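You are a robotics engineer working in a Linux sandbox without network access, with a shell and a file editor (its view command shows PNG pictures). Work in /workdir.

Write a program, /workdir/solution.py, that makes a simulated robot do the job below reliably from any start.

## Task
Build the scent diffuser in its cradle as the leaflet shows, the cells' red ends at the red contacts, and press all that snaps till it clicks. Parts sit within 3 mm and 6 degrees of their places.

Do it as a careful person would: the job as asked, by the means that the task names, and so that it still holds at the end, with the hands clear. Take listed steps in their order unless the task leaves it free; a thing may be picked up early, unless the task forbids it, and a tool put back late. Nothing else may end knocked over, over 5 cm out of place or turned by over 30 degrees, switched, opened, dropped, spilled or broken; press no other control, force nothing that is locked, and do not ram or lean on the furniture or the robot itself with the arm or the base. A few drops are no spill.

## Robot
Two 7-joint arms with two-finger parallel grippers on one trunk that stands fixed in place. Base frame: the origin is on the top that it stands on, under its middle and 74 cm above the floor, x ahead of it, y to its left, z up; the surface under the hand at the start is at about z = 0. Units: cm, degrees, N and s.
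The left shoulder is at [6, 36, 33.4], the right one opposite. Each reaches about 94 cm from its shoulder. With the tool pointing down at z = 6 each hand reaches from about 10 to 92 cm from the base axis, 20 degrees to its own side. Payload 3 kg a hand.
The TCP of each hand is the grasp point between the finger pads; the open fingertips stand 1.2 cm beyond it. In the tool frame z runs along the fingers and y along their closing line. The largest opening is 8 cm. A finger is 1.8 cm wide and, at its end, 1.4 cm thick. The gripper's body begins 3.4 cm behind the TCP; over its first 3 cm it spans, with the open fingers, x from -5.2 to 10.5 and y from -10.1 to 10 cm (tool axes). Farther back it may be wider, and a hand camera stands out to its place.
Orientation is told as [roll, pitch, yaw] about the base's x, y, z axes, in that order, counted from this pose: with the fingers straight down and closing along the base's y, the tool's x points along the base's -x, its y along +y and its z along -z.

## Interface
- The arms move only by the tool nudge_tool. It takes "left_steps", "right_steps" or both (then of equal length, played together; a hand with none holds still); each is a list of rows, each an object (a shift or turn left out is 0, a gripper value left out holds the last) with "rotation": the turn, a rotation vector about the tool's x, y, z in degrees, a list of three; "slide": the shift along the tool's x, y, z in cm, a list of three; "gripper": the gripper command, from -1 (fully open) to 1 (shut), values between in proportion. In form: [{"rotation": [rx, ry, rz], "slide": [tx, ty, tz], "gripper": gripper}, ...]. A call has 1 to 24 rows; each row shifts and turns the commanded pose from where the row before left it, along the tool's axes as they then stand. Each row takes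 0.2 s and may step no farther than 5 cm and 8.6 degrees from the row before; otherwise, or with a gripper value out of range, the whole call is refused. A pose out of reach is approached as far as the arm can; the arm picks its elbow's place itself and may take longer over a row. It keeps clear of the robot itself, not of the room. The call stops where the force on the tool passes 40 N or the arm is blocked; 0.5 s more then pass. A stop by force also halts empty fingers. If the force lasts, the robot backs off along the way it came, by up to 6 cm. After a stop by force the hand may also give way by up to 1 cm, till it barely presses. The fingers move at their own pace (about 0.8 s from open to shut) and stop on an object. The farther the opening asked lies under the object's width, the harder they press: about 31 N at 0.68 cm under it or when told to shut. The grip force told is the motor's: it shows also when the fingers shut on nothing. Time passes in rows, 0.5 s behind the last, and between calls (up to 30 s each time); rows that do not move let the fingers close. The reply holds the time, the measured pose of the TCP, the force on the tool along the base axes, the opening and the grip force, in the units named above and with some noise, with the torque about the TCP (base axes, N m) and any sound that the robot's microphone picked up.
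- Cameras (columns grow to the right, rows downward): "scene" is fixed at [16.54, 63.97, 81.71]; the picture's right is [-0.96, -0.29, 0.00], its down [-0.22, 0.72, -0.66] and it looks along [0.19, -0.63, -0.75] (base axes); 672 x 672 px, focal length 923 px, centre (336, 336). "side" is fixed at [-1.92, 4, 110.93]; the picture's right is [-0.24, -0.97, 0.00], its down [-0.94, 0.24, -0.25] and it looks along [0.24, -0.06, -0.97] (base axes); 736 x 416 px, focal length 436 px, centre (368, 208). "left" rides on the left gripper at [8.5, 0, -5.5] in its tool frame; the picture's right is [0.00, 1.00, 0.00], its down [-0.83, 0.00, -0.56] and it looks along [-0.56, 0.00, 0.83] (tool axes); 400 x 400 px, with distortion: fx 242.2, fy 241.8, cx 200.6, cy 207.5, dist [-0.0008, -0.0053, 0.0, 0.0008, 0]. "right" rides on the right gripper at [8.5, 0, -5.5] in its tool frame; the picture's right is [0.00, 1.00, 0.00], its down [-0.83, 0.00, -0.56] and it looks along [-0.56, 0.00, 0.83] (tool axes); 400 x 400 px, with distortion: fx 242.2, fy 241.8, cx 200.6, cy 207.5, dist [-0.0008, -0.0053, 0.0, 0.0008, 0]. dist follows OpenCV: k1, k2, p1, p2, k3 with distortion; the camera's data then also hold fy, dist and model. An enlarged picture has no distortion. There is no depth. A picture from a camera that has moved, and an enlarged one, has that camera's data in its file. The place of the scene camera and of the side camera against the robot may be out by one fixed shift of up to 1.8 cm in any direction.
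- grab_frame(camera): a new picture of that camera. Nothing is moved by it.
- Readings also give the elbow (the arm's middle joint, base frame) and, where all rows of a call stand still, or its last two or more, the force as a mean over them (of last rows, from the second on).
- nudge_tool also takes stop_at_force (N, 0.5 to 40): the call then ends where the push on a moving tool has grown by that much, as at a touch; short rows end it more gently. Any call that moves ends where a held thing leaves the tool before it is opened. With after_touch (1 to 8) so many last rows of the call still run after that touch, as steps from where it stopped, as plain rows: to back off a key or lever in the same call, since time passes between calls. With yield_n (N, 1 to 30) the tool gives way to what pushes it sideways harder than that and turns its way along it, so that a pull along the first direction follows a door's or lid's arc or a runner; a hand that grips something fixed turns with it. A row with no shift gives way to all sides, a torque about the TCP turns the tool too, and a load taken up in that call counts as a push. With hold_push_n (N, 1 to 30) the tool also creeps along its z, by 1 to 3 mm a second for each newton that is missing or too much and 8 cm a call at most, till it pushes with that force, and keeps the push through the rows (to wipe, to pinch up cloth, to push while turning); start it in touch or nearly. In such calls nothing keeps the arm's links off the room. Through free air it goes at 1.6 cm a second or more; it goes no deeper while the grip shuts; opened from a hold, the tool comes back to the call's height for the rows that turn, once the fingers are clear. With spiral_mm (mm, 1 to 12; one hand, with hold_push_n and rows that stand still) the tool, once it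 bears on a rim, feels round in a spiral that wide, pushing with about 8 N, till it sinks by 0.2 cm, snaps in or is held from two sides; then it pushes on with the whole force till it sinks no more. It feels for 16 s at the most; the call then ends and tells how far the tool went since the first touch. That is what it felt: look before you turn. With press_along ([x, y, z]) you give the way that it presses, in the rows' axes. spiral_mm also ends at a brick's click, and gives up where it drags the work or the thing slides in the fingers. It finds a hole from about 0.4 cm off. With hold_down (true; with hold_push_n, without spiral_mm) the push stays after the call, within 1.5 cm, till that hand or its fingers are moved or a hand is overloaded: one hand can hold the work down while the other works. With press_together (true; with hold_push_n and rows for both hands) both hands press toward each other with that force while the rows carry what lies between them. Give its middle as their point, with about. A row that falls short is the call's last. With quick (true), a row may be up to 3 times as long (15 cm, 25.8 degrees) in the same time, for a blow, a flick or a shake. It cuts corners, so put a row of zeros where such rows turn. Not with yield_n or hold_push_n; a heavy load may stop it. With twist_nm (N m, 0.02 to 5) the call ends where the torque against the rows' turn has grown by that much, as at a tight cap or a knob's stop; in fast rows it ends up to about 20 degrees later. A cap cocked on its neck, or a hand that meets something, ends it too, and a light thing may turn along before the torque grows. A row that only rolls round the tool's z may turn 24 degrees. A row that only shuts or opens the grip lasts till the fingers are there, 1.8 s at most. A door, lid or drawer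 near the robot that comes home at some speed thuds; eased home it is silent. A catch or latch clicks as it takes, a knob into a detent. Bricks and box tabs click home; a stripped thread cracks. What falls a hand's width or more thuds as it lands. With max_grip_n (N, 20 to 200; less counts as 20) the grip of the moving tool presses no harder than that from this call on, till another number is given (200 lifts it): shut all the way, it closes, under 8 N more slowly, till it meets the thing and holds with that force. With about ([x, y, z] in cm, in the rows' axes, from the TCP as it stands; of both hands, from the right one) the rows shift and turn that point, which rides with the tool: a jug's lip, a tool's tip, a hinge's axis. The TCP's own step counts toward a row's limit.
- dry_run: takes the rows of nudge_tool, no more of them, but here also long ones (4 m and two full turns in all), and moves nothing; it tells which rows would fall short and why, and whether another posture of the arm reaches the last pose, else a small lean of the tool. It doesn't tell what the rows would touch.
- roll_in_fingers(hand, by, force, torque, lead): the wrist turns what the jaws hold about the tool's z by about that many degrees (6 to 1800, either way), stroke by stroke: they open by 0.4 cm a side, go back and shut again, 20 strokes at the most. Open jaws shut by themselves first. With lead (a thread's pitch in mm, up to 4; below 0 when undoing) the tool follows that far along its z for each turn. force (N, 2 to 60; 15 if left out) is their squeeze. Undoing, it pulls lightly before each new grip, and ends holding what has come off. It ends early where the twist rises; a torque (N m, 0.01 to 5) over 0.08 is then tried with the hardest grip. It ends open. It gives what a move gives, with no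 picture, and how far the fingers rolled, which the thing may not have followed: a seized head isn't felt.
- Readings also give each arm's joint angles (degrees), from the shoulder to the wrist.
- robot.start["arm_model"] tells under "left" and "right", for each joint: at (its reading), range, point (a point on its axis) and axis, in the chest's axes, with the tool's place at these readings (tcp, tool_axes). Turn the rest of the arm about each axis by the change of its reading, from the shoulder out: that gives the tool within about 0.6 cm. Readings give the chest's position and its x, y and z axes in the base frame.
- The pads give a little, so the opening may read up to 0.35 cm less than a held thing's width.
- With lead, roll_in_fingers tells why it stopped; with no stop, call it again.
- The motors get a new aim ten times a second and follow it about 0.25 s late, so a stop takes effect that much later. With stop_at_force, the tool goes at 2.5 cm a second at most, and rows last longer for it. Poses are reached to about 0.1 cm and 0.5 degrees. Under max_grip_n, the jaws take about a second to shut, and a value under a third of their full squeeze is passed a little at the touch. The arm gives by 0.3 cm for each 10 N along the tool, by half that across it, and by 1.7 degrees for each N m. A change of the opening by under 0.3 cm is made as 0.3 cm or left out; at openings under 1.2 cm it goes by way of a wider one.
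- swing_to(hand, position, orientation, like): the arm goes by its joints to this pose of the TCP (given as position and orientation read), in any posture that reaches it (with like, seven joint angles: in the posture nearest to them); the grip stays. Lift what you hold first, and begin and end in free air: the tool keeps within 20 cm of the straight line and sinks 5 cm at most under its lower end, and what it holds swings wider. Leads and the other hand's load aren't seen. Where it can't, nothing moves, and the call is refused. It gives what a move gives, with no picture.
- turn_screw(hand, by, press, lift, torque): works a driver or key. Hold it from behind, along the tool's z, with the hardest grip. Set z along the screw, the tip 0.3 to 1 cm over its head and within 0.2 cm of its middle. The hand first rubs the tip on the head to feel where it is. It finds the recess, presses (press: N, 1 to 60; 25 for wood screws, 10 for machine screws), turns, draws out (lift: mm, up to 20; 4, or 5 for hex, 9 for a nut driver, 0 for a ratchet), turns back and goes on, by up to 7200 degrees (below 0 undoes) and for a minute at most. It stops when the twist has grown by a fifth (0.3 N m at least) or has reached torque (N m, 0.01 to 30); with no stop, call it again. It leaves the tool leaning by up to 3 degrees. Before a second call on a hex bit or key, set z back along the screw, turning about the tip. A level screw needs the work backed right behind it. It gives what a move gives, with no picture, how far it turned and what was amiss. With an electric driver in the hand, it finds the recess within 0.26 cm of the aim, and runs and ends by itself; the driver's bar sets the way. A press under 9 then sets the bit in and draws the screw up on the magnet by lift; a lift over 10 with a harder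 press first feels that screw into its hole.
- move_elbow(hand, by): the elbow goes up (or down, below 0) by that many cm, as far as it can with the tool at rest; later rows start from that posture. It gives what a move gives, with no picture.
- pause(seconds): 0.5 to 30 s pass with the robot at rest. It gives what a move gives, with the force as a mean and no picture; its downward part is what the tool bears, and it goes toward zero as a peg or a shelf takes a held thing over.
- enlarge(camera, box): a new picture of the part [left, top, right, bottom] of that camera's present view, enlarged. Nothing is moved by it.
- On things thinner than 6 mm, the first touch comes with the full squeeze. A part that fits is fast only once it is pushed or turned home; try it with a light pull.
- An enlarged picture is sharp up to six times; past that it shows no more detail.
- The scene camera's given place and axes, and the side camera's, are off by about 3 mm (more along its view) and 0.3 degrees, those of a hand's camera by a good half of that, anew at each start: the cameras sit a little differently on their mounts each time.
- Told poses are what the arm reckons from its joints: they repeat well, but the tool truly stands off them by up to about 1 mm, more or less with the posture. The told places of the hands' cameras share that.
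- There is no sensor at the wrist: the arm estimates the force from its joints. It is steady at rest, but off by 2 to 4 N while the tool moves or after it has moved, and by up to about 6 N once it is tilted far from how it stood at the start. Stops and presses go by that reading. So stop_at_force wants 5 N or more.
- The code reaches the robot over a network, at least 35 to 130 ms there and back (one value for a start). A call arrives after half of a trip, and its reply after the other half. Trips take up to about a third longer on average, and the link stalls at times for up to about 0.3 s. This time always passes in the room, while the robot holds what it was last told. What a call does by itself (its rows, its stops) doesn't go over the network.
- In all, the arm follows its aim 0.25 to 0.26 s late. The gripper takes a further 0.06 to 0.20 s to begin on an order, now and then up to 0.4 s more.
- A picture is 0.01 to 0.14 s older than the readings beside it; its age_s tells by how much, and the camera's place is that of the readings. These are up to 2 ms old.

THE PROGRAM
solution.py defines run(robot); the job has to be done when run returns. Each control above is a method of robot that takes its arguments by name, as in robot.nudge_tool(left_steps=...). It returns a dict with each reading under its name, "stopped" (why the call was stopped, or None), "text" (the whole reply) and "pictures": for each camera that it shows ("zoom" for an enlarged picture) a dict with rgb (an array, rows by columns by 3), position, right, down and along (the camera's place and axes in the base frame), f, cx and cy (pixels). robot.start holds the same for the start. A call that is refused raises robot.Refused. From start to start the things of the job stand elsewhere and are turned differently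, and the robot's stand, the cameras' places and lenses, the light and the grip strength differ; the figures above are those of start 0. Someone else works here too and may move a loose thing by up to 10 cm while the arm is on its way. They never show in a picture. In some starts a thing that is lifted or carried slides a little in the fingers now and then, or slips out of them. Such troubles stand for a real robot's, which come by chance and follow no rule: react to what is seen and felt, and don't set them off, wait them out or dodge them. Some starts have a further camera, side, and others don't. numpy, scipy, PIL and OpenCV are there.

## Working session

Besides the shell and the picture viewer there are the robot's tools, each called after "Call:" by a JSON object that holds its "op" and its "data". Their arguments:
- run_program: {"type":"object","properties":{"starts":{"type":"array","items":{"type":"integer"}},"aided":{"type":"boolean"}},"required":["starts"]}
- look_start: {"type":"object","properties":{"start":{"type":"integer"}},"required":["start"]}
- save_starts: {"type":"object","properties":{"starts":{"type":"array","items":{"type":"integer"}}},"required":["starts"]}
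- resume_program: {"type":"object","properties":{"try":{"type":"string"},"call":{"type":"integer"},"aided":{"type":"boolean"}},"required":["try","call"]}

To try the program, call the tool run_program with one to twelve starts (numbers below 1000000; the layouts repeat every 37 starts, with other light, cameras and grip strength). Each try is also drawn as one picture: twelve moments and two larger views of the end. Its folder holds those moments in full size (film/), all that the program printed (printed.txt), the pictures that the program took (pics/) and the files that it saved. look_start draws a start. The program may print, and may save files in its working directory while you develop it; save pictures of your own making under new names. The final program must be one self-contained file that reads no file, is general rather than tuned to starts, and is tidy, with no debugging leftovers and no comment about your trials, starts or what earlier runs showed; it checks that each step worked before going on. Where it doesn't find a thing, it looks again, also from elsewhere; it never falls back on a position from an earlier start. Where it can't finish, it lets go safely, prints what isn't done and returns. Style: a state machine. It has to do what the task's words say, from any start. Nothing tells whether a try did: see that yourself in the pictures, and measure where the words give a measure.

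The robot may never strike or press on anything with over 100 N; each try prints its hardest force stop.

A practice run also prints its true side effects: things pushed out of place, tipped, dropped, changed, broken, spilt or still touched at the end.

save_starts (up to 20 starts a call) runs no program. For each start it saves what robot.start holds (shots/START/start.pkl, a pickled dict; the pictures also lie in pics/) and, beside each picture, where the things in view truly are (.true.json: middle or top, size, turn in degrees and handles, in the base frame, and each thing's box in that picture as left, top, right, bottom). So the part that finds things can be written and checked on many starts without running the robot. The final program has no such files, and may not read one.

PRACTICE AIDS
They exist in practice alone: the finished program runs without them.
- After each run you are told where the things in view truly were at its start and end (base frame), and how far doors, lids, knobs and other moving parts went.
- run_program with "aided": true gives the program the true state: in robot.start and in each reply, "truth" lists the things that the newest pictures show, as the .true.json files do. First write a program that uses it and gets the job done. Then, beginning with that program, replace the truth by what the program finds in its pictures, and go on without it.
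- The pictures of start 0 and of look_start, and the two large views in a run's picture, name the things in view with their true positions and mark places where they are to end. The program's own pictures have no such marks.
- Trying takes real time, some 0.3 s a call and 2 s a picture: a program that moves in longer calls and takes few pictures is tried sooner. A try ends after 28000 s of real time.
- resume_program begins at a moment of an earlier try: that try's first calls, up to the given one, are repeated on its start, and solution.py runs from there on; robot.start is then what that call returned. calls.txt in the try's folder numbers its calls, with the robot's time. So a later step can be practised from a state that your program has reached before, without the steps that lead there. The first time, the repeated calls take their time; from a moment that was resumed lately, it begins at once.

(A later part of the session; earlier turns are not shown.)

```bash
cd /workdir && cat src/c_fitting.py
```

```text
# ----------------------------------------------------------------------------
# Pictures, and fitting a shape's edges to them
# ----------------------------------------------------------------------------

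class Picture:
    """One pinhole picture from a hand; the camera's pose has the axes right, down and along."""

    def __init__(self, data, pose, hand):
        self.rgb, self.pose, self.eye, self.hand = data["rgb"], pose, pose[:3, 3], hand
        self.f, self.centre = data["f"], np.array([data["cx"], data["cy"]]) - 0.5
        self.size = np.array(self.rgb.shape[1::-1])

    @cached_property
    def soft(self):
        return cv2.GaussianBlur(self.rgb.astype(np.float32), (0, 0), 0.8)

    def project(self, points):
        local = (np.asarray(points, float) - self.eye) @ self.pose[:3, :3]
        depth = np.maximum(local[..., 2], 1e-3)
        return self.centre + self.f * local[..., :2] / depth[..., None], depth

    def shows(self, pixels, margin=0.0):
        return ((pixels >= margin) & (pixels <= self.size - 1 - margin)).all(-1)

    def sample(self, pixels, image=None):
        pixels = np.asarray(pixels, np.float32)
        return cv2.remap(self.soft if image is None else image, pixels[..., 0], pixels[..., 1],
                         cv2.INTER_LINEAR, borderMode=cv2.BORDER_REPLICATE)

    def on_plane(self, pixels, z):
        local = (np.asarray(pixels, float) - self.centre) / self.f
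        rays = np.concatenate([local, np.ones_like(local[..., :1])], -1) @ self.pose[:3, :3].T
        return self.eye + rays * ((z - self.eye[2]) / np.minimum(rays[..., 2], -1e-6))[..., None]


@dataclass
class Fit:
    pose: np.ndarray
    cov: np.ndarray
    support: float = 0.0
    count: int = 0


@dataclass
class Crossings:
    """For each visible edge point: the picture's edges across it, in cm, and how a step of the pose moves it."""
    offsets: np.ndarray
    strengths: np.ndarray
    levers: np.ndarray
    pixel: np.ndarray
    index: np.ndarray

    def agreement(self, steps, blur):
        width = np.maximum(blur, 1.1 * self.pixel).astype(np.float32)[:, None, None]
        moved = (self.levers @ steps.T).astype(np.float32)[:, None, :]
        miss = (self.offsets[:, :, None] - moved) / width
        return self.strengths[:, :, None] * np.exp(-0.5 * np.minimum(miss * miss, 50))


def visible_edges(shape, pose, eye, blockers):
    local_eye = carry(inverse(pose), eye)
    points, tangents = shape.edges(local_eye)
    index = np.flatnonzero(~shape.hides(points, local_eye))
    index = index[~hidden_by(blockers, carry(pose, points[index]), eye, 0.02)]
    return carry(pose, points[index]), tangents[index] @ pose[:3, :3].T, index


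def edges_across(picture, pixels, normals, reach, keep=6):
    """The strongest edges within reach pixels along each normal: their offsets, and strengths from 0 to 1."""
    along = np.arange(-reach - 2, reach + 3)
    lines = pixels[:, None] + normals[:, None] * along[:, None]
    sideways = normals[:, None, ::-1] * (1, -1)
    profile = sum(picture.sample(lines + k * sideways) for k in (-4, -2, 0, 2, 4)) / 5
    profile = np.sqrt(profile + 8) * 16
    slope = np.linalg.norm(profile[:, 2:] - profile[:, :-2], axis=2) / 2
    slope *= picture.shows(lines[:, 1:-1], 1)
    before, here, after = slope[:, :-2], slope[:, 1:-1], slope[:, 2:]
    floor = 1.2 + 2.0 * np.percentile(here, 35)
    strength = np.where((here > before) & (here >= after), here ** 3 / (here ** 3 + floor ** 3), 0)
    strength *= 0.75 + 0.25 * here / (here + 6 * floor)
    offset = along[2:-2] + 0.5 * (before - after) / np.minimum(before - 2 * here + after, -1e-6)
    best = np.argsort(-strength, axis=1)[:, :keep]
    return np.take_along_axis(offset, best, 1), np.take_along_axis(strength, best, 1)


def crossings(shape, pose, pictures, blockers, reach):
    found, seen = [], {}
    for picture in pictures:
        key = tuple(np.round(picture.eye, 1))
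        if key not in seen:
            seen[key] = visible_edges(shape, pose, picture.eye, blockers)
        points, tangents, index = seen[key]
        pixels, depth = picture.project(points)
        run = (picture.project(points + 0.01 * tangents)[0] - pixels) * (depth / picture.f / 0.01)[:, None]
        use = picture.shows(pixels, 4) & (np.linalg.norm(run, axis=1) > 0.25) & (depth > 2)
        if not use.any():
            continue
        points, pixels, pixel = points[use], pixels[use], depth[use] / picture.f
        normals = unit(run[use])[:, ::-1] * (1, -1)
        offsets, strengths = edges_across(picture, pixels, normals, int(np.clip(reach / np.median(pixel), 4, 70)))
        inward = -((pixels - picture.centre) * normals).sum(1) / picture.f
        push = np.c_[normals, inward] @ picture.pose[:3, :3].T
        levers = np.c_[push, np.radians(np.cross(points - pose[:3, 3], push))]
        found.append((offsets * pixel[:, None], strengths, levers, pixel, index[use]))
    if sum(len(item[0]) for item in found) < 8:
        return None
    offsets, strengths, levers, pixel, index = (np.concatenate(column) for column in zip(*found))
    return Crossings(offsets.astype(np.float32), strengths.astype(np.float32), levers, pixel, index)


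def settle(cross, step, pull, prior, blurs):
    """Robust least squares on the step; pull is the way back to the expected pose, prior its information."""
    rows = np.arange(len(cross.pixel))
    information = prior
    for blur in blurs:
        agreement = cross.agreement(step[None], blur)[:, :, 0]
        best = agreement.argmax(1)
        weight = agreement[rows, best] / (np.maximum(blur, 1.1 * cross.pixel) ** 2) * min(1.0, 120 / len(rows))
        weighted = cross.levers.T * weight
        information = prior + weighted @ cross.levers
        step = np.linalg.solve(information, weighted @ cross.offsets[rows, best] + prior @ pull)
    return step, information


def search(cross, cov, sway):
    """The step within the covariance that lays most edges on the picture's edges."""
    thin = slice(None, None, max(1, len(cross.pixel) // 220))
    some = Crossings(*(column[thin] for column in vars(cross).values()))
    root = np.linalg.cholesky(cov)
    dice = np.random.default_rng(0)
    tries = dice.normal(size=(900, 6)) * 1.2
    tries[0] = 0
    scale = 1.0
    while True:
        scale *= 0.45
        blur = 0.6 * scale * sway
        score = some.agreement(tries @ root.T, blur).max(1).mean(0) - 0.003 * (tries ** 2).sum(1)
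        best = tries[np.argsort(-score)[:12]]
        if blur < 1.5 * np.median(some.pixel):
            return best[0] @ root.T
        tries = np.vstack([best, np.repeat(best, 35, axis=0) + dice.normal(size=(420, 6)) * scale])


def fit_shape(shape, pose, cov, pictures, blockers=()):
    """The pose, near the expected one, at which the shape's edges lie on those of the pictures."""
    probe = crossings(shape, pose, pictures, blockers, 0.0)
    if probe is None:
        return Fit(pose, cov)
    sway = float(np.sqrt(np.einsum("ij,jk,ik->i", probe.levers, cov, probe.levers).mean()))
    found = shifted(pose, search(crossings(shape, pose, pictures, blockers, 3.2 * sway), cov, sway))
    prior = np.linalg.inv(cov)
    for width in (2.5, 1.5):
        cross = crossings(shape, found, pictures, blockers, 0.08)
        if cross is None:
            return Fit(pose, cov)
        blurs = np.median(cross.pixel) * np.linspace(width, 1.1, 6)
        step, information = settle(cross, np.zeros(6), step_between(found, pose), prior, blurs)
        found = shifted(found, step)
    support = cross.agreement(step[None], 1.5 * np.median(cross.pixel)).max(1).mean()
    return Fit(found, np.linalg.inv(information), float(support), len(cross.pixel))


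def best_fit(fits, lead=0.0):
    """The best supported of the fits; a later one has to be better by the lead."""
    return reduce(lambda best, fit: fit if fit.support > best.support + lead else best, fits)
```

```bash
cd /workdir && grep -n "step 7" -A32 runs/039_start89/log.txt | cut -c1-220; echo ------; grep -n "step 5" -A40 runs/039_start96/log.txt | cut -c1-220 | head -70
```

```text
112:== step 7 cover call 522 t 493 real 777
113-  plan cover left cost 0.2 at [ 34.72 -26.58   2.4 ] yaw -155 lean 0 final True call 522
114-    054_cover_approach_at s0.68 n667 p4 d[-0.03 -0.04 -0.04  0.05 -0.08 -0.2 ]
115-    055_cover_carry_held s0.71 n474 p4 d[ 0.01  0.11  0.02  0.08 -0.12  0.15]
116-  carry cost 0.1 seat [56.5, 18.0, -2.7, 133.0, 2.0, 28.9, -37.9]
117-    056_cover_align_held s0.70 n455 p4 d[-0.11 -0.   -0.01  0.24  0.07  0.13]
118-    057_cover_align_work s0.52 n980 p6 d[ 0.05 -0.04  0.04 -0.11 -0.04 -0.03]
119-    058_cover_align_held s0.71 n451 p4 d[ 0.03  0.02 -0.02 -0.14 -0.06 -0.08]
120-     # 577  row 5 (left hand): touch  F[0.7 0.  0.9] w5.78 off[ 0.02 -0.01  0.12]
121-     # 578 push 8   F[-0.1  0.1  7.7] w5.78 off[0.04 0.01 0.11]
122-     # 579 push 15   F[-1.7  2.3 15.3] w5.78 off[ 0.05 -0.03  0.09]
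123-     # 580 push 21   F[-3.1  3.9 19.9] w5.78 off[ 0.05 -0.05  0.07]
124-     # 591  row 7 (left hand): touch  F[-0.4 -1.   2.1] w3.56 z4.62
125-     # 592 push 10   F[ 0.  -1.3  9.7] w3.55 z4.56
126-     # 593 push 18   F[-1.1  1.4 19.5] w3.53 z4.38
127-     # 594 push 24   F[-2.9  3.5 25.3] w3.49 z4.36
128-     # 595 push 30   F[-2.7  4.5 29.8] w3.51 z4.35
129-    059_cover_check_check s0.67 n759 p4 d[-0.06  0.01  0.13 -0.14  0.06  0.29]
130-    TRUE cover [-0.09 -0.14  2.7 ] y0 t0 
131-     # 610  row 7 (left hand): touch  F[-0.9 -0.2  2. ] w3.64 z4.85
132-     # 611 push 10   F[-1.7  2.2 10.7] w3.6 z4.80
133-     # 612 push 18   F[-2.1  2.7 17.8] w3.58 z4.63
134-     # 613 push 24   F[-2.1  7.4 24.1] w3.56 z4.60
135-     # 614 push 30   F[-3.8  7.6 30.9] w3.55 z4.58
136-    060_cover_check_check s0.68 n757 p4 d[-0.1  -0.04  0.12 -0.08  0.08  0.08]
137-    TRUE cover [ 0.01 -0.14  2.7 ] y0 t0 
138-== step 8 battery hatch call 623 t 588 real 915
139-  plan hatch left cost 0.0 at [51.55 16.59  2.03] yaw -35 lean 0 final True call 623
140-    061_hatch_approach_at s0.55 n349 p4 d[-0.07 -0.01  0.02  0.05 -0.2  -0.17]
141-    062_hatch_carry_held s0.57 n214 p4 d[-0.03 -0.07  0.07  0.3  -0.9  -0.21]
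142-  carry cost 0.2 seat [54.3, 11.5, 2.5, 149.3, -3.8, 19.6, -29.9]
143-    063_hatch_align_held s0.55 n223 p4 d[-0.    0.06  0.01  0.15  0.22 -0.13]
144-    064_hatch_align_work s0.45 n494 p4 d[-0.02  0.06  0.02  0.04 -0.02  0.09]
------
75:== step 5 cell call 367 t 362 real 581
76-  plan cell left cost 0.1 at [42.   13.84  1.65] yaw -12 lean 0 final True call 367
77-    040_cell_approach_at s0.77 n185 p4 d[-0.02 -0.08 -0.1   0.06  0.26 -0.37]
78-    041_cell_carry_held s0.76 n114 p4 d[-0.02 -0.03  0.   -0.03 -0.07 -0.26]
79-  carry cost 0.4 seat [48.0, 6.5, -1.0, 162.2, -0.3, 11.6, -42.5]
80-    042_cell_align_held s0.72 n113 p4 d[-0.    0.02  0.02  0.01  0.16  0.07]
81-    043_cell_align_work s0.46 n1130 p4 d[-0.03 -0.08 -0.03 -0.    0.14  0.05]
82-    044_cell_align_held s0.76 n113 p4 d[-0.   -0.01 -0.01 -0.01 -0.18 -0.1 ]
83-    045_cell_align_work s0.45 n1314 p4 d[-0.01  0.01 -0.04  0.04  0.12  0.01]
84-     # 422  row 10 (left hand): touch  F[0.1 0.8 1.2] w1.28 off[-0.03 -0.03  0.51]
85-     # 423 push 8   F[-0.9  5.6  9. ] w1.28 off[-0.02 -0.05  0.5 ]
86-     # 424 push 12 row 6 (left hand): it sank and bears again, or is held from two sides {'the left tool went since the first touch': [0.11, 0.12, -0.07]} F[-2.7  0.3  2.5] w1.28 off[0.1  0.08 0.42]
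87-  !! insert: the part doesn't go in call 424 t 411 (array([30.72,  9.6 ,  4.11]), 1.28, [46.2, 13.4, 0.5, 160.9, -0.5, 5.8, -42.3])
88-     ~ moved #426 recover chassis [29.5  4.   2.2] y-90.0 t0 -> [31.1  4.6  2.9] y-86.0 t0
89-     ~ moved #426 recover fan [29.5 -1.4  2.6] y-180.0 t0 -> [31.5 -0.8  3.3] y-176.0 t0
90-     ~ moved #426 recover circuit board [29.6  3.9  4. ] y-90.0 t0 -> [31.1  4.6  4.7] y-86.0 t0
91-     ~ moved #426 recover fan retainer [27.9  0.1  3.6] y79.0 t0 -> [29.7  0.7  4.3] y83.0 t0
92-     ~ moved #426 recover fan retainer [31.1 -3.1  3.6] y177.0 t0 -> [33.1 -2.3  4.3] y-179.0 t0
93-    046_cell_carry_held s0.64 n115 p4 d[-0.07 -0.02  0.04 -0.02 -0.49  0.28]
94-  carry cost 0.4 seat [46.8, 6.4, -0.1, 161.8, -3.2, 12.6, -40.2]
95-    047_cell_align_held s0.73 n110 p4 d[ 0.13  0.04 -0.08  0.06  0.65 -0.17] #1 of [0.67 0.73 0.34 0.22]
96-    048_cell_align_work s0.26 n1169 p4 d[-0.03  0.13 -0.04 -0.01 -0.01 -0.11]
97-  !! align: the work doesn't show call 441 t 416 (array([30.61,  9.52,  7.16]), 1.28, [46.8, 6.4, -0.1, 161.8, -3.2, 12.6, -40.2])
98-    049_cell_carry_held s0.78 n111 p4 d[-0.01  0.    0.01  0.   -0.06 -0.05]
99-  carry cost 6.3 stage [38.5 12.   0. ] [46.8, 6.4, -0.1, 161.8, -3.2, 12.6, -40.2]
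100-    050_cell_set_down_held s0.79 n111 p4 d[-0.07 -0.    0.02 -0.   -0.12  0.07]
101-    TRUE cell [-8.24  8.98  0.1 ] y-10 t0 
102-  plan cell right cost 0.0 at [38.5  12.    1.65] yaw 80 lean 0 final True call 460
103-    051_cell_approach_at s0.74 n185 p4 d[-0.02  0.09 -0.11 -0.13  0.02  0.38]
104-    052_cell_carry_held s0.73 n110 p4 d[-0.06 -0.    0.04 -0.   -0.26  0.02]
105-  carry cost 0.2 seat [37.9, 24.0, 21.4, 133.0, -20.1, 26.2, -14.1]
106-    053_cell_align_held s0.72 n114 p4 d[-0.04 -0.    0.04 -0.01 -0.01  0.16]
107-    054_cell_align_work s0.18 n1240 p4 d[ 0.05  0.09  0.03  0.04  0.01 -0.13]
108-  !! align: the work doesn't show call 502 t 473 (array([30.58,  9.28,  7.2 ]), 1.28, [37.9, 24.0, 21.4, 133.0, -20.1, 26.2, -14.1])
109-    055_cell_carry_held s0.71 n115 p4 d[ 0.03 -0.01 -0.02 -0.01  0.12 -0.12]
110-  carry cost 8.3 stage [38.5 12.   0. ] [37.9, 24.0, 21.4, 133.0, -20.1, 26.2, -14.1]
111-    056_cell_set_down_held s0.74 n113 p4 d[ 0.    0.05  0.02  0.04 -0.13 -0.05]
112-    TRUE cell [-8.04  8.98  0.1 ] y-10 t0 
113-  plan cell right cost 0.4 at [38.5 12.   1.9] yaw 80 lean 22 final True call 519
114-    057_cell_approach_at s0.73 n185 p4 d[-0.02 -0.17 -0.09 -0.16  0.03 -0.27]
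115-    058_cell_carry_held s0.68 n117 p2 d[-0.01  0.01  0.04  0.01  0.08 -0.08]
```

```bash
cd /workdir && sed -n 1,242p src/a_geometry.py
```

```text
import itertools
from contextlib import suppress
from dataclasses import dataclass, field
from functools import cache, cached_property, reduce

import cv2
import numpy as np
from scipy import ndimage
from scipy.spatial.transform import Rotation

# ----------------------------------------------------------------------------
# Poses: 4 x 4 matrices, lengths in cm, angles in degrees
# ----------------------------------------------------------------------------

UP = np.array([0.0, 0.0, 1.0])
POINTING_DOWN = np.diag([-1.0, 1.0, -1.0])


def frame(place=(0, 0, 0), axes=np.eye(3)):
    pose = np.eye(4)
    pose[:3, :3], pose[:3, 3] = axes, place
    return pose


def turn(vector):
    return Rotation.from_rotvec(np.array(vector, float), degrees=True).as_matrix()


def turn_of(axes):
    return Rotation.from_matrix(axes).as_rotvec(degrees=True)


def flat(x=0.0, y=0.0, z=0.0, yaw=0.0):
    return frame((x, y, z), turn((0, 0, yaw)))


def inverse(pose):
    return frame(-pose[:3, :3].T @ pose[:3, 3], pose[:3, :3].T)


def carry(pose, points):
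    return np.asarray(points, float) @ pose[:3, :3].T + pose[:3, 3]


def raised(pose, height):
    return flat(z=height) @ pose


def shifted(pose, step):
    """The pose moved by step[:3] and turned in place by step[3:], both in base axes."""
    step = np.r_[step, np.zeros(6 - len(step))]
    return frame(pose[:3, 3] + step[:3], turn(step[3:]) @ pose[:3, :3])


def step_between(start, end):
    return np.r_[end[:3, 3] - start[:3, 3], turn_of(end[:3, :3] @ start[:3, :3].T)]


def heading(vector):
    return float(np.degrees(np.arctan2(vector[1], vector[0])))


def wrapped(angle, period=360.0):
    return (angle + period / 2) % period - period / 2


def angle_between(a, b):
    return float(np.degrees(np.arctan2(np.linalg.norm(np.cross(a, b)), np.dot(a, b))))


def unit(vector):
    return vector / np.maximum(np.linalg.norm(vector, axis=-1, keepdims=True), 1e-9)


def polar(radius, angle):
    return radius * np.cos(np.radians(angle)), radius * np.sin(np.radians(angle))


def spread(shifts, turns, axes=np.eye(3)):
    """Covariance of a pose, from its standard deviations along and about the given axes."""
    root = np.kron(np.eye(2), axes) * np.r_[shifts, turns]
    return root @ root.T


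# ----------------------------------------------------------------------------
# Shapes: the edges that a thing shows, and the solids that hide edges
# ----------------------------------------------------------------------------

class Shape:
    def __init__(self, pitch=0.2):
        self.pitch = pitch
        self.points, self.tangents = np.zeros((0, 3)), np.zeros((0, 3))
        self.boxes, self.cones, self.flanks = [], [], []

    def _count(self, length, least):
        return max(least, int(length / self.pitch + 0.437))

    def _add(self, points, tangents):
        self.points = np.vstack([self.points, points])
        self.tangents = np.vstack([self.tangents, np.broadcast_to(tangents, points.shape)])
        return self

    def line(self, a, b, margin=0.06):
        a, b = np.array(a, float), np.array(b, float)
        length = np.linalg.norm(b - a)
        share = min(margin / length, 0.3)
        return self._add(a + np.outer(np.linspace(share, 1 - share, self._count(length, 2)), b - a), unit(b - a))

    def loop(self, corners, z, margin=0.06):
        for a, b in zip(corners, corners[1:] + corners[:1]):
            self.line((*a, z), (*b, z), margin)
        return self

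    def rectangle(self, x, y, z, margin=0.06):
        return self.loop([(x[0], y[0]), (x[1], y[0]), (x[1], y[1]), (x[0], y[1])], z, margin)

    def arc(self, radius, z, at=(0, 0), start=0.0, end=360.0):
        count = self._count(np.radians(end - start) * radius, max(2, int((end - start) / 30)))
        angles = start + (np.arange(count) + 0.5) * (end - start) / count
        c, s = polar(1.0, angles)
        return self._add(np.c_[at[0] + radius * c, at[1] + radius * s, np.full(count, z)], np.c_[-s, c, 0 * c])

    def block(self, x, y, z):
        """A box that only hides."""
        self.boxes.append(np.sort([x, y, z], axis=1).T)
        return self

    def box(self, x, y, z, margin=0.06, foot=True, posts=True):
        self.rectangle(x, y, z[1], margin)
        if foot:
            self.rectangle(x, y, z[0], margin)
        if posts:
            for corner in itertools.product(x, y):
                self.line((*corner, z[0]), (*corner, z[1]))
        return self.block(x, y, z)

    def lathe(self, profile, at=(0, 0), rims=None):
        """A turned body; the profile of (radius, z) runs up its outside."""
        for i, (radius, z) in enumerate(profile):
            if radius > 0 and (rims is None or i in rims):
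                self.arc(radius, z, at)
        for (r0, z0), (r1, z1) in zip(profile, profile[1:]):
            self.cones.append((*at, r0, z0, r1, z1))
            if z1 - z0 > 0.25:
                self.flanks.append((*at, r0, z0, r1, z1))
        return self

    def post(self, radius, z, at=(0, 0), chamfer=0.0, foot=True):
        top = [(radius, z[1] - chamfer), (radius - chamfer, z[1])] if chamfer else [(radius, z[1])]
        return self.lathe([(0, z[0]), (radius, z[0]), *top, (0, z[1])], at, (1, 2, 3) if foot else (2, 3))

    @cached_property
    def skin(self):
        """Points all over the surface, about half a cm apart."""
        points = [self.points]
        for low, high in self.boxes:
            x, y = (np.linspace(a, b, 2 + int((b - a) / 0.7)) for a, b in zip(low[:2], high[:2]))
            points.append(list(itertools.product(x, y, high[2:])))
        for x, y, r0, z0, r1, z1 in self.cones:
            for share in np.linspace(0, 1, 2 + int(np.hypot(r1 - r0, z1 - z0) / 0.6)):
                radius = r0 + share * (r1 - r0)
                c, s = polar(radius, np.linspace(0, 360, 4 + int(14 * radius), endpoint=False))
                points.append(np.c_[x + c, y + s, np.full(len(c), z0 + share * (z1 - z0))])
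        points = np.vstack(points)
        return points[np.unique(np.round(points / 0.3), axis=0, return_index=True)[1]]

    def edges(self, eye):
        """Edge points and their directions, with the outlines of round bodies as seen from the eye."""
        points, tangents = [self.points], [self.tangents]
        for x, y, r0, z0, r1, z1 in self.flanks:
            away = max(np.hypot(eye[0] - x, eye[1] - y), 1e-6)
            cosine = (r0 + (r1 - r0) * (eye[2] - z0) / (z1 - z0)) / away
            if abs(cosine) < 1:
                shares = np.linspace(0.15, 0.85, self._count(z1 - z0, 2))
                for side in (-1, 1):
                    c, s = polar(1.0, heading(eye[:2] - (x, y)) + side * np.degrees(np.arccos(cosine)))
                    a, b = np.array([x + r0 * c, y + r0 * s, z0]), np.array([x + r1 * c, y + r1 * s, z1])
                    points.append(a + np.outer(shares, b - a))
                    tangents.append(np.tile(unit(b - a), (len(shares), 1)))
        return np.vstack(points), np.vstack(tangents)

    def hides(self, points, eye, swell=-0.012):
        """Which of the points lie behind one of the solids."""
        rays = eye - points
        reach = np.linalg.norm(rays, axis=1)[:, None]
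        rays = rays / reach
        rays[np.abs(rays) < 1e-9] = 1e-9
        hidden = np.zeros(len(points), bool)
        if self.boxes:
            boxes = np.array(self.boxes) + np.array([-swell, swell])[:, None]
            t = (boxes[None] - points[:, None, None]) / rays[:, None, None]
            enter, leave = t.min(2).max(2), t.max(2).min(2)
            hidden |= ((leave > np.maximum(enter, 0)) & (enter < reach)).any(1)
        if self.cones:
            x, y, r0, z0, r1, z1 = np.array(self.cones, float).T
            px, py, pz = points[:, :1] - x, points[:, 1:2] - y, points[:, 2:] - z0
            dx, dy, dz = rays[:, :1], rays[:, 1:2], rays[:, 2:]
            level = np.abs(z1 - z0) < 1e-6
            t = -pz / dz
            radius = np.hypot(px + t * dx, py + t * dy)
            inside = (radius > np.minimum(r0, r1) - swell - 0.013) & (radius < np.maximum(r0, r1) + swell)
            hidden |= (level & inside & (t > 0.04) & (t < reach)).any(1)
            rise = np.where(level, 1.0, z1 - z0)
            slope = (r1 - r0) / rise
            here = r0 + swell * np.sign(rise) + slope * pz
            a = dx ** 2 + dy ** 2 - (slope * dz) ** 2 + 1e-12
            b = px * dx + py * dy - here * slope * dz
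            square = b ** 2 - a * (px ** 2 + py ** 2 - here ** 2)
            for sign in (-1, 1):
                t = (-b + sign * np.sqrt(np.maximum(square, 0))) / a
                share = (pz + t * dz) / rise
                hidden |= (~level & (square > 0) & (t > 0.06) & (t < reach) & (share > 0) & (share < 1)).any(1)
        return hidden


class Group:
    """Shapes that keep their poses toward each other."""

    def __init__(self, *members):
        self.members = members

    def edges(self, eye):
        each = [(shape.edges(carry(inverse(pose), eye)), pose) for shape, pose in self.members]
        return (np.vstack([carry(pose, points) for (points, _), pose in each]),
                np.vstack([tangents @ pose[:3, :3].T for (_, tangents), pose in each]))

    def hides(self, points, eye, swell=-0.012):
        return hidden_by(self.members, points, eye, swell)

    @cached_property
    def skin(self):
        return np.vstack([carry(pose, shape.skin) for shape, pose in self.members])


def hidden_by(bodies, points, eye, swell):
    hidden = np.zeros(len(points), bool)
    for shape, pose in bodies:
        back = inverse(pose)
        hidden |= shape.hides(carry(back, points), carry(back, eye), swell)
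    return hidden
```

```bash
cd /workdir && sed -n 138,200p runs/039_start89/log.txt | cut -c1-200; ls runs/039_start89 | grep -v "^f[0-9]\|^state" ; cat runs/039_start89/printed.txt | tail -30 | cut -c1-400; grep -h "TRUE cover" runs/0[23]*/log.txt | awk '{print $0}' | sort | uniq -c | tail -80
```

```text
== step 8 battery hatch call 623 t 588 real 915
  plan hatch left cost 0.0 at [51.55 16.59  2.03] yaw -35 lean 0 final True call 623
    061_hatch_approach_at s0.55 n349 p4 d[-0.07 -0.01  0.02  0.05 -0.2  -0.17]
    062_hatch_carry_held s0.57 n214 p4 d[-0.03 -0.07  0.07  0.3  -0.9  -0.21]
  carry cost 0.2 seat [54.3, 11.5, 2.5, 149.3, -3.8, 19.6, -29.9]
    063_hatch_align_held s0.55 n223 p4 d[-0.    0.06  0.01  0.15  0.22 -0.13]
    064_hatch_align_work s0.45 n494 p4 d[-0.02  0.06  0.02  0.04 -0.02  0.09]
    065_hatch_align_held s0.50 n231 p4 d[-0.11 -0.01  0.03  0.35 -1.8   0.6 ]
    066_hatch_align_work s0.43 n554 p4 d[ 0.03  0.02  0.02 -0.01 -0.01  0.01]
     # 678  row 6 (left hand): touch  F[-0.2 -1.9  3.8] w1.1 off[ 0.05 -0.01  0.26]
     # 679 push 8   F[-0.7 -2.4  6.8] w1.1 off[ 0.02 -0.01  0.21]
     # 680 push 15   F[-1.4  0.3 14.9] w1.1 off[ 0.02 -0.08  0.11]
     # 681 push 21  {'heard': 'snap, snap'} F[-3.4  2.3 20.8] w1.1 off[-0.02 -0.07 -0.06]
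    067_hatch_check_check s0.51 n424 p1 d[-0.03  0.01 -0.02 -0.21 -0.06  0.48]
    TRUE battery hatch [-5.71 -0.15  4.2 ] y1 t0 clicked
== step 9 red key cap call 687 t 637 real 971
  plan cap left cost 0.0 at [44.    4.14  1.4 ] yaw -120 lean 0 final True call 687
    068_cap_approach_at s0.79 n153 p1 d[ 0.02 -0.04  0.   -0.04  0.04 -0.  ]
    069_cap_carry_held s0.75 n103 p1 d[-0.04  0.09  0.06 -0.4  -0.14  0.  ]
  carry cost 0.2 seat [62.6, 16.4, 0.1, 140.4, 0.1, 23.1, -42.8]
    070_cap_align_held s0.72 n102 p1 d[ 0.    0.01 -0.   -0.03  0.17  0.  ]
    071_cap_align_work s0.53 n459 p4 d[-0.05  0.    0.05  0.13  0.09 -0.11]
    072_cap_align_held s0.72 n106 p1 d[ 0.01 -0.03 -0.02 -0.07 -0.01 -0.  ]
    073_cap_align_work s0.58 n383 p4 d[ 0.    0.    0.05 -0.07  0.18 -0.08]
     # 727 push 8  {'heard': 'snap'} F[-1.6  2.1  9.1] w1.3 off[ 0.01 -0.15 -0.09]
    074_cap_check_check s0.75 n153 p1 d[ 0.02 -0.18 -0.08  0.07 -0.45 -0.  ]
    TRUE red key cap [ 1.2  -1.29  4.5 ] y-180 t0 clicked
== step 10 green key cap call 731 t 674 real 1010
  plan cap left cost 0.9 at [ 22.55 -25.72   1.6 ] yaw -150 lean 16 final True call 731
    075_cap_approach_at s0.76 n141 p1 d[-0.08 -0.09 -0.07 -0.08  0.08  0.  ]
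    076_cap_carry_held s0.71 n107 p1 d[ 0.01  0.05 -0.04 -0.26 -0.16  0.  ]
  carry cost 1.9 seat [69.9, 14.9, -0.7, 148.1, 50.3, 2.4, -56.4]
    077_cap_align_held s0.72 n102 p1 d[-0.06  0.04  0.01 -0.02  0.23  0.  ]
    078_cap_align_work s0.48 n987 p4 d[ 0.04 -0.13  0.03 -0.11  0.   -0.07]
    079_cap_align_held s0.74 n94 p1 d[ 0.04 -0.05 -0.01  0.27  0.08 -0.  ]
    080_cap_align_work s0.55 n720 p4 d[-0.04  0.06  0.03 -0.15  0.02  0.05]
     # 773  row 9 (left hand): touch  F[-0.6  0.3  1.9] w1.3 off[0.05 0.03 0.05]
     # 774 push 8   F[-1.   0.5  6.7] w1.3 off[0.04 0.   0.03]
     # 775 push 15  {'heard': 'snap'} F[-2.5  1.  14.6] w1.3 off[ 0.05 -0.01 -0.08]
    081_cap_check_check s0.71 n153 p1 d[ 0.07  0.   -0.04  0.1  -0.14 -0.  ]
    TRUE green key cap [-1.17 -1.3   4.5 ] y107 t0 clicked
== step 11 speed knob call 781 t 721 real 1056
  plan knob left cost 0.2 at [50.19  1.44  1.5 ] yaw 15 lean 0 final True call 781
    082_knob_approach_at s0.54 n182 p1 d[-0.12 -0.06 -0.06  0.07  0.02 -0.  ]
    083_knob_carry_held s0.66 n114 p1 d[-0.02  0.01  0.06 -0.32 -0.27  0.  ]
  carry cost 0.2 seat [49.5, 16.4, 9.4, 139.7, -6.6, 24.4, -100.7]
    084_knob_align_held s0.58 n115 p1 d[ 0.11  0.03  0.01 -0.05  0.83 -0.  ]
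    085_knob_align_work s0.51 n958 p4 d[-0.02  0.02  0.04 -0.07  0.04  0.18]
    086_knob_align_held s0.56 n141 p1 d[-0.04  0.05 -0.02 -0.12  0.52  0.  ]
    087_knob_align_work s0.53 n777 p4 d[ 0.02 -0.02  0.02 -0.07  0.04 -0.05]
     # 821  row 9 (left hand): touch  F[-1.4 -1.1  0.6] w1.75 off[ 0.05 -0.04  0.07]
     # 822 push 8   F[-3.2  1.4  8.4] w1.75 off[ 0.07 -0.11  0.03]
     # 823 push 15  {'heard': 'snap'} F[-4.   2.6 14. ] w1.75 off[ 0.09 -0.1  -0.07]
    088_knob_check_check s0.58 n182 p1 d[ 0.14 -0.05  0.06 -0.68 -0.88  0.  ]
    TRUE speed knob [-0.08  0.8   4.7 ] y36 t0 clicked
== step 12 filter pad call 829 t 769 real 1112
  plan pad right cost 0.1 at [ 47.83 -41.64   1.7 ] yaw 30 lean 0 final True call 829
    089_pad_approach_at s0.63 n252 p4 d[-0.02  0.11 -0.06 -0.03 -0.2   0.  ]
    090_pad_carry_held s0.31 n216 p4 d[ 0.06 -0.03  0.16 -0.05  4.82  0.01] #1 of [0.21 0.31 0.28 0.09]
  carry cost 5.9 stage [ 56. -47.   0.] [-38.6, 21.9, 23.6, 148.1, -37.1, 14.5, -9.8]
    091_pad_set_down_held s0.39 n216 p4 d[ 0.27 -0.03  0.02  0.95  6.1  -0.  ] #1 of [0.21 0.39 0.22 0.09]
     # 871  row 5 (right hand): touch  F[ 0.1 -0.5 -0.9] w2.7
    TRUE filter pad [40.85 26.42 -0.1 ] y-85 t0 
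calls.txt
film
film.png
found0.pkl
found1.pkl
log.txt
pics
printed.txt
solution.py
survey.pkl
survey1.pkl
Pressed hard, but not heard to click: cover
The diffuser is built.
      1     TRUE cover [  9.45 -12.2    1.1 ] y10 t0 
      1     TRUE cover [ 0.01 -0.14  2.7 ] y0 t0 
      1     TRUE cover [ 0.04 -0.11  2.6 ] y-0 t0 clicked
      1     TRUE cover [ 0.05 -0.04  2.6 ] y0 t0 clicked
      1     TRUE cover [ 0.06 -0.03  2.6 ] y-0 t0 clicked
      1     TRUE cover [ 0.07 -0.04  2.6 ] y-0 t0 clicked
      1     TRUE cover [ 0.08 -0.01  2.6 ] y-0 t0 clicked
      1     TRUE cover [ 0.09 -0.03  2.6 ] y-0 t0 clicked
      1     TRUE cover [ 0.11 -0.05  2.6 ] y0 t0 clicked
      1     TRUE cover [ 0.15 -0.05  2.6 ] y0 t0 clicked
      1     TRUE cover [-0.    0.07  2.6 ] y-0 t0 clicked
      1     TRUE cover [-0.  -0.2  2.6] y1 t0 clicked
      1     TRUE cover [-0.02  0.    2.6 ] y-0 t0 clicked
      1     TRUE cover [-0.02  0.02  2.6 ] y-0 t0 clicked
      1     TRUE cover [-0.02 -0.02  2.6 ] y0 t0 clicked
      1     TRUE cover [-0.02 -0.09  2.6 ] y0 t0 clicked
      1     TRUE cover [-0.02 -0.11  2.6 ] y0 t0 clicked
      1     TRUE cover [-0.03  0.02  2.6 ] y-0 t0 clicked
      1     TRUE cover [-0.03 -0.05  2.6 ] y0 t0 clicked
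      1     TRUE cover [-0.03 -0.11  2.6 ] y-1 t0 clicked
      1     TRUE cover [-0.03 -0.14  2.6 ] y1 t0 clicked
      1     TRUE cover [-0.04 -0.05  2.6 ] y0 t0 clicked
      1     TRUE cover [-0.05  0.01  2.6 ] y-0 t0 clicked
      1     TRUE cover [-0.07 -0.03  2.6 ] y-0 t0 clicked
      1     TRUE cover [-0.09 -0.08  2.6 ] y-0 t0 clicked
      1     TRUE cover [-0.09 -0.1   2.6 ] y0 t0 clicked
      1     TRUE cover [-0.09 -0.14  2.7 ] y0 t0 
      1     TRUE cover [-0.1  -0.06  2.6 ] y0 t0 clicked
      1     TRUE cover [-0.11 -0.03  2.6 ] y-0 t0 clicked
      1     TRUE cover [-0.11 -0.18  2.6 ] y0 t0 clicked
      1     TRUE cover [-0.12  0.03  2.6 ] y-0 t0 clicked
      1     TRUE cover [-0.12 -0.03  2.6 ] y-0 t0 clicked
      1     TRUE cover [-0.14 -0.02  2.6 ] y-0 t0 clicked
      1     TRUE cover [-0.2   0.13  2.6 ] y0 t0 clicked
      1     TRUE cover [-0.22  0.05  2.6 ] y-0 t0 clicked
      1     TRUE cover [-0.88 15.96  1.1 ] y30 t0 
      1     TRUE cover [-18.45  -5.1    1.1 ] y-70 t0 clicked
      1     TRUE cover [-25.2    8.42   1.1 ] y-70 t0 
      1     TRUE cover [-25.61   2.01   1.1 ] y110 t0 
      1     TRUE cover [-25.99   1.86   1.1 ] y50 t0 
      1     TRUE cover [-28.91   9.07   1.1 ] y-70 t0 
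      1     TRUE cover [-29.5   -1.64   1.1 ] y-50 t0 
      1     TRUE cover [-32.28   2.04   1.1 ] y-50 t0 
      1     TRUE cover [-32.47   1.84   1.1 ] y-50 t0 
      1     TRUE cover [-32.47   2.07   1.1 ] y-50 t0 
      1     TRUE cover [-32.58   2.14   1.1 ] y-50 t0 
      1     TRUE cover [-32.67   2.07   1.1 ] y-50 t0 
      1     TRUE cover [-33.     1.97   1.1 ] y-50 t0 clicked
      1     TRUE cover [-35.83  19.39   1.1 ] y90 t0 
      1     TRUE cover [-36.51  19.45   1.1 ] y90 t0 
      1     TRUE cover [-36.71  12.25   1.1 ] y105 t0 
      1     TRUE cover [0.01 0.04 2.6 ] y-0 t0 clicked
      1     TRUE cover [0.03 0.05 2.6 ] y0 t0 clicked
      1     TRUE cover [0.03 0.07 2.6 ] y-0 t0 clicked
      1     TRUE cover [0.04 0.   2.6 ] y-0 t0 clicked
      1     TRUE cover [0.04 0.03 2.6 ] y-0 t0 clicked
      1     TRUE cover [0.06 0.05 2.6 ] y-0 t0 clicked
      1     TRUE cover [38.29 29.85  1.1 ] y30 t0 
      1     TRUE cover [43.96  8.74  1.1 ] y29 t0 
```

```bash
cd /workdir && sed -n 1,99p src/b_shapes.py; sed -n 92,112p runs/039_start89/log.txt | cut -c1-200; grep -h -B1 -A6 "z4\.[0-9]*$" runs/0[23]*/log.txt | grep -v "^--" | head -60 | cut -c1-160
```

```text
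# ----------------------------------------------------------------------------
# The kit. Each part's origin is under its middle; x runs toward the fan
# ----------------------------------------------------------------------------

SIDES = (-1, 1)
TURRET_X = 5.5
LYING = turn((0, 90, 0))


def both(half):
    return -half, half


def fivefold(shape, corners, z):
    for k in range(5):
        turned = carry(flat(yaw=72 * k), [(*corner, z) for corner in corners])
        for a, b in zip(turned, turned[1:]):
            shape.line(a, b, 0.04)


def cradle_shape():
    shape = Shape().box(both(9.55), both(3.645), (0, 0.58), posts=False)
    for a in SIDES:
        shape.box((a * 9.55, a * 11.65), both(1.18), (0, 0.35), posts=False).block((a * 10.2, a * 11.1), both(0.45), (0, 0.6))
        for x, y in [((8.82, 9.52), both(3.585)), ((5.58, 8.76), (2.936, 3.636)), ((5.58, 8.76), (-3.636, -2.936))]:
            shape.box((a * x[0], a * x[1]), y, (0.6, 1.06))
            shape.box((a * (x[0] + 0.15), a * (x[1] - 0.15)), (y[0] + 0.15, y[1] - 0.15), (1.06, 1.29), foot=False, posts=False)
    return shape


def rack_shape():
    shape = Shape().box(both(3.7), both(2.17), (0, 0.3), posts=False)
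    for a, b in itertools.product(SIDES, SIDES):
        across = (b * 1.3, b * 1.9)
        shape.box((a * 1.55, a * 3.25), across, (0.3, 0.7), posts=False)
        shape.box((a * 1.25, a * 1.55), across, (0.3, 1.4), foot=False).box((a * 3.25, a * 3.55), across, (0.3, 1.4), foot=False)
    return shape


def chassis_shape():
    shape = Shape().box(both(8.8), both(2.9), (0, 0.8)).box(both(8.493), both(2.597), (0.8, 0.92), posts=False)
    shape.box(both(8.37), both(2.475), (0.92, 1.1), foot=False, posts=False)
    for a in SIDES:
        for b in SIDES:
            shape.post(0.373, (1.1, 1.4), (TURRET_X + a * 1.6, b * 1.6)).post(0.373, (1.1, 1.9), (a * 1.6, b * 1.7))
        shape.post(0.167, (1.4, 3.0), (TURRET_X + a * 1.6, a * 1.6), 0.1).post(0.167, (1.9, 2.6), (a * 1.6, 1.7), 0.1)
        for x in (-8.283, -2.917):
            shape.box((x - 0.105, x + 0.105), (a * 0.5, a * 1.7), (1.1, 2.615))
        for x in (-7.0, -4.2):
            clip = (x - 0.29, x + 0.29)
            shape.box(clip, (a * 0.335, a * 1.865), (1.1, 1.49), posts=False)
            shape.box(clip, (a * 0.06, a * 0.335), (1.1, 2.23), foot=False).box(clip, (a * 1.865, a * 2.135), (1.1, 2.23))
    return shape


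def fan_shape():
    shape = Shape(0.12).box(both(2.0), both(2.0), (0, 1.0), margin=0.35, posts=False).arc(1.7, 1.0).arc(0.72, 0.95)
    for corner in itertools.product(both(1.6), repeat=2):
        shape.arc(0.2, 1.0, corner)
    return shape


def board_shape():
    shape = Shape(0.12).box(both(2.2), both(2.3), (0, 0.15), margin=0.3, posts=False)
    shape.box(both(0.68), (0.12, 1.48), (0.15, 1.16), foot=False).post(0.3, (1.16, 2.77), (0, 0.8), 0.1, foot=False)
    for a in SIDES:
        shape.arc(0.2, 0.15, (a * 1.6, 1.7)).box((a * 0.664, a * 1.536), (-1.736, -0.864), (0.15, 0.92))
        shape.post(0.22, (0.92, 2.8), (a * 1.1, -1.3), 0.1)
    return shape


def cell_shape():
    body = Shape(0.1).lathe([(0, -2.5), (0.71, -2.5), (0.71, 1.25), (0.71, 2.32), (0, 2.32)])
    return Group((body, frame((0, 0, 0.71), LYING)))


def cover_shape():
    shape = Shape().box(both(8.8), both(2.9), (0, 2.9)).rectangle((-7.98, -3.2), both(2.085), 2.9)
    shape.lathe([(2.317, 2.9), (2.317, 3.25), (2.2, 3.39), (2.037, 3.29), (2.037, 2.9)], (TURRET_X, 0))
    shape.arc(1.48, 2.9, (TURRET_X, 0)).arc(0.4, 2.9, (0, 0.8))
    for a in SIDES:
        shape.arc(0.32, 2.9, (a * 1.1, -1.3)).arc(0.25, 2.9, (a * 1.1, -2.455))
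    return shape


def hatch_shape():
    shape = Shape(0.12).box(both(2.632), both(2.334), (0.5, 0.65), posts=False).box(both(1.35), both(0.596), (0.65, 1.515))
    return shape.rectangle(both(1.265), both(0.51), 1.6).block(both(2.35), both(2.05), (0, 0.5))


def knob_shape():
    return Shape(0.08).lathe([(0, 0), (0.922, 0), (0.922, 0.92), (0.91, 1.5), (0, 1.5)])


def button_shape(radius, height):
    return Shape(0.08).post(radius, (0, height), chamfer=0.125)


  plan cell left cost 0.1 at [44.81 -5.19  1.61] yaw -107 lean 8 final False call 418
    044_cell_approach_at s0.78 n148 p4 d[ 0.08  0.    0.03 -0.   -0.01 -1.07]
    045_cell_carry_held s0.77 n134 p2 d[-0.13  0.12  0.2  -0.29  0.19 -0.47]
  carry cost 6.3 stage [56.  33.5  0. ] [40.5, 32.4, 5.6, 124.2, 11.7, 20.4, -74.0]
    046_cell_set_down_held s0.80 n135 p2 d[-0.06 -0.11 -0.07 -0.27  0.   -0.58]
     # 454  row 5 (left hand): touch  F[ 0.2  0.  -0.3] w4.9
    TRUE cell [-39.68  26.22   0.1 ] y-11 t0 
  plan cell left cost 0.1 at [56.   33.5   1.65] yaw -100 lean 0 final True call 457
    047_cell_approach_at s0.61 n183 p4 d[-0.06  0.04 -0.04  0.11 -0.02 -1.06]
    048_cell_carry_held s0.77 n122 p4 d[-0.03  0.09  0.03  0.08  0.25 -0.23]
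  carry cost 0.3 seat [59.2, 13.0, -0.7, 150.4, 1.7, 16.7, -33.5]
    049_cell_align_held s0.70 n122 p4 d[ 0.06  0.   -0.07  0.01  0.22  0.05]
    050_cell_align_work s0.49 n1176 p4 d[ 0.09 -0.01  0.02  0.04  0.03 -0.02]
    051_cell_align_held s0.73 n119 p4 d[-0.03 -0.01  0.01 -0.   -0.09  0.15]
    052_cell_align_work s0.50 n1366 p4 d[-0.03  0.01  0.05 -0.08  0.06 -0.05]
     ~ slid #509 t478.8 (held 19.3s) insert [ 0.02 -0.06  0.91] -> [0.07 0.07 1.35] [28.4 -0.4  3.5] y-90.0 t4 w2.14 tcp[28.33 -0.46  4.85]
     # 518 push 10  {'heard': 'snap'} F[-1.8  1.3  5.5] w0.0 z2.70
     ~ moved #518 press cell [28.4 -0.4  3.5] y-90.0 t4 -> [28.4 -0.4  2.9] y-90.0 t4
    053_cell_check_check s0.71 n173 p1 d[-0.    0.08  0.15 -0.41 -0.01 -0.37]
    TRUE cell [-5.64 -1.2   2.3 ] y0 t3 clicked
== step 7 cover call 522 t 493 real 777
     # 563 push 21   F[-1.   2.9 20.9] w5.8 off[-0.02 -0.06  0.03]
     # 572  row 7 (left hand): touch  F[ 1.4 -0.5  2.1] w3.62 z4.34
     # 573 push 10   F[-1.1  0.6 10.8] w3.62 z4.31
     # 574 push 18   F[-0.5  3.9 17.5] w3.62 z4.29
     # 575 push 24  {'heard': 'snap'} F[-3.7  7.9 23.5] w3.62 z4.20
    059_cover_check_check s0.67 n668 p4 d[-0.04  0.01 -0.02  0.07  0.12  0.14]
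    TRUE cover [-0.05  0.01  2.6 ] y-0 t0 clicked
== step 8 battery hatch call 582 t 580 real 760
  plan hatch left cost 0.1 at [ 45.29 -13.66   2.03] yaw -110 lean 0 final True call 582
    060_hatch_approach_at s0.52 n348 p4 d[-0.1   0.01 -0.07 -0.03 -0.02  0.31]
    061_hatch_carry_held s0.49 n223 p4 d[-0.15 -0.04 -0.01 -0.05  0.02 -0.27]
     # 659 push 21   F[-1.6  5.2 20.1] w5.8 off[ 0.08 -0.11  0.11]
     # 668  row 7 (left hand): touch  F[-2.2  0.3  2.4] w3.61 z4.72
     # 669 push 10   F[-3.3  2.3  9.4] w3.64 z4.68
     # 670 push 18   F[-4.7  4.6 19.7] w3.64 z4.63
     # 671 push 24  {'heard': 'snap'} F[-4.7  5.5 24.3] w3.64 z4.52
    062_cover_check_check s0.58 n584 p2 d[ 0.05 -0.05  0.02 -0.23  0.22  0.21]
    TRUE cover [0.03 0.05 2.6 ] y0 t0 clicked
== step 8 battery hatch call 676 t 719 real 841
  plan hatch left cost 0.4 at [31.93 50.69  2.22] yaw 24 lean 15 final True call 676
    063_hatch_approach_at s0.59 n350 p4 d[-0.17  0.01 -0.07 -0.02 -0.01 -0.25]
    064_hatch_carry_held s0.55 n227 p4 d[-0.03  0.03  0.04 -0.37 -0.24  0.19]
     # 603 push 21   F[-1.   0.7 22.1] w5.79 off[ 0.04 -0.    0.2 ]
     # 612  row 7 (right hand): touch  F[0.8 0.2 4.7] w3.65 z4.75
     # 613 push 10   F[-0.3  1.5 11. ] w3.65 z4.72
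     # 614 push 18   F[-1.5  3.  19.1] w3.65 z4.70
     # 615 push 24  {'heard': 'snap'} F[-1.7  4.6 26.7] w3.65 z4.58
    060_cover_check_check s0.61 n638 p2 d[ 0.01 -0.05  0.13 -0.04 -0.05 -0.1 ]
    TRUE cover [0.03 0.07 2.6 ] y-0 t0 clicked
== step 8 battery hatch call 620 t 595 real 738
  plan hatch right cost 0.8 at [ 59.92 -14.4    2.32] yaw -239 lean 30 final True call 620
    061_hatch_approach_at s0.49 n357 p1 d[-0.03 -0.16 -0.01 -0.04 -0.02  0.08]
    062_hatch_carry_held s0.56 n290 p4 d[-0.08 -0.05  0.05  0.32  0.11  0.51] #1 of [0.5  0.56 0.43 0.33]
     # 377 push 30   F[-3.2 12.  29.3] w0.0 z2.31
     # 379   {'heard': 'snap'} F[-1.3 -0.7 -2. ] w0.0 z4.80
    031_retainer_check_check s0.72 n130 p1 d[-0.14  0.06  0.14  0.05  0.11 -0.  ]
    TRUE fan retainer [ 3.88 -1.64  3.  ] y163 t0 clicked
== step 4 circuit board call 383 t 437 real 819
  plan board left cost 0.0 at [49.9   6.09  1.55] yaw -34 lean 0 final True call 383
    032_board_approach_at s0.59 n531 p4 d[ 0.01 -0.16 -0.03 -0.01  0.01 -0.05]
    033_board_carry_held s0.56 n396 p4 d[-0.    0.04 -0.02 -0.15 -0.13 -0.19]
     # 896 push 21   F[-0.6 -2.7 20.8] w5.43 off[0.09 0.1  0.08]
     # 907  row 7 (right hand): touch  F[0.8 0.6 3.4] w3.61 z4.93
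     # 908 push 10   F[-0.7 -0.1 10.5] w3.64 z4.81
     # 909 push 18   F[ 0.1 -1.5 16.8] w3.61 z4.74
     # 910 push 24   F[ 0.  -4.  23.9] w3.58 z4.71
     # 911 push 30   F[-1.5 -5.5 32.2] w3.58 z4.70
    101_cup_check_check s0.63 n755 p1 d[ 0.04  0.08  0.09  0.07 -0.06  0.01]
    TRUE turret cup [5.42 0.01 5.6 ] y-144 t0 
     # 924 push 10   F[ 0.8 -1.5  9.7] w3.61 z4.78
     # 925 push 18   F[-1.8 -4.  17.6] w3.61 z4.71
     # 926 push 24  {'heard': 'snap'} F[-1.7 -4.1 24.7] w3.58 z4.61
    102_cup_check_check s0.64 n704 p1 d[ 0.05  0.11 -0.03  0.    0.01 -0.16]
    TRUE turret cup [5.42 0.01 5.5 ] y-144 t0 clicked
== step 14 tube bundle call 932 t 883 real 1209
  plan bundle left cost 0.5 at [ 31.91 -33.1    6.4 ] yaw -104 lean 0 final True call 932
    103_bundle_approach_at s0.56 n695 p4 d[-0.06 -0.12 -0.07  0.09 -0.    0.39]
    104_bundle_carry_held s0.52 n691 p4 d[-0.02 -0.01  0.02 -0.14 -0.   -0.09]
     # 580 push 21   F[-3.1  3.9 19.9] w5.78 off[ 0.05 -0.05  0.07]
     # 591  row 7 (left hand): touch  F[-0.4 -1.   2.1] w3.56 z4.62
```

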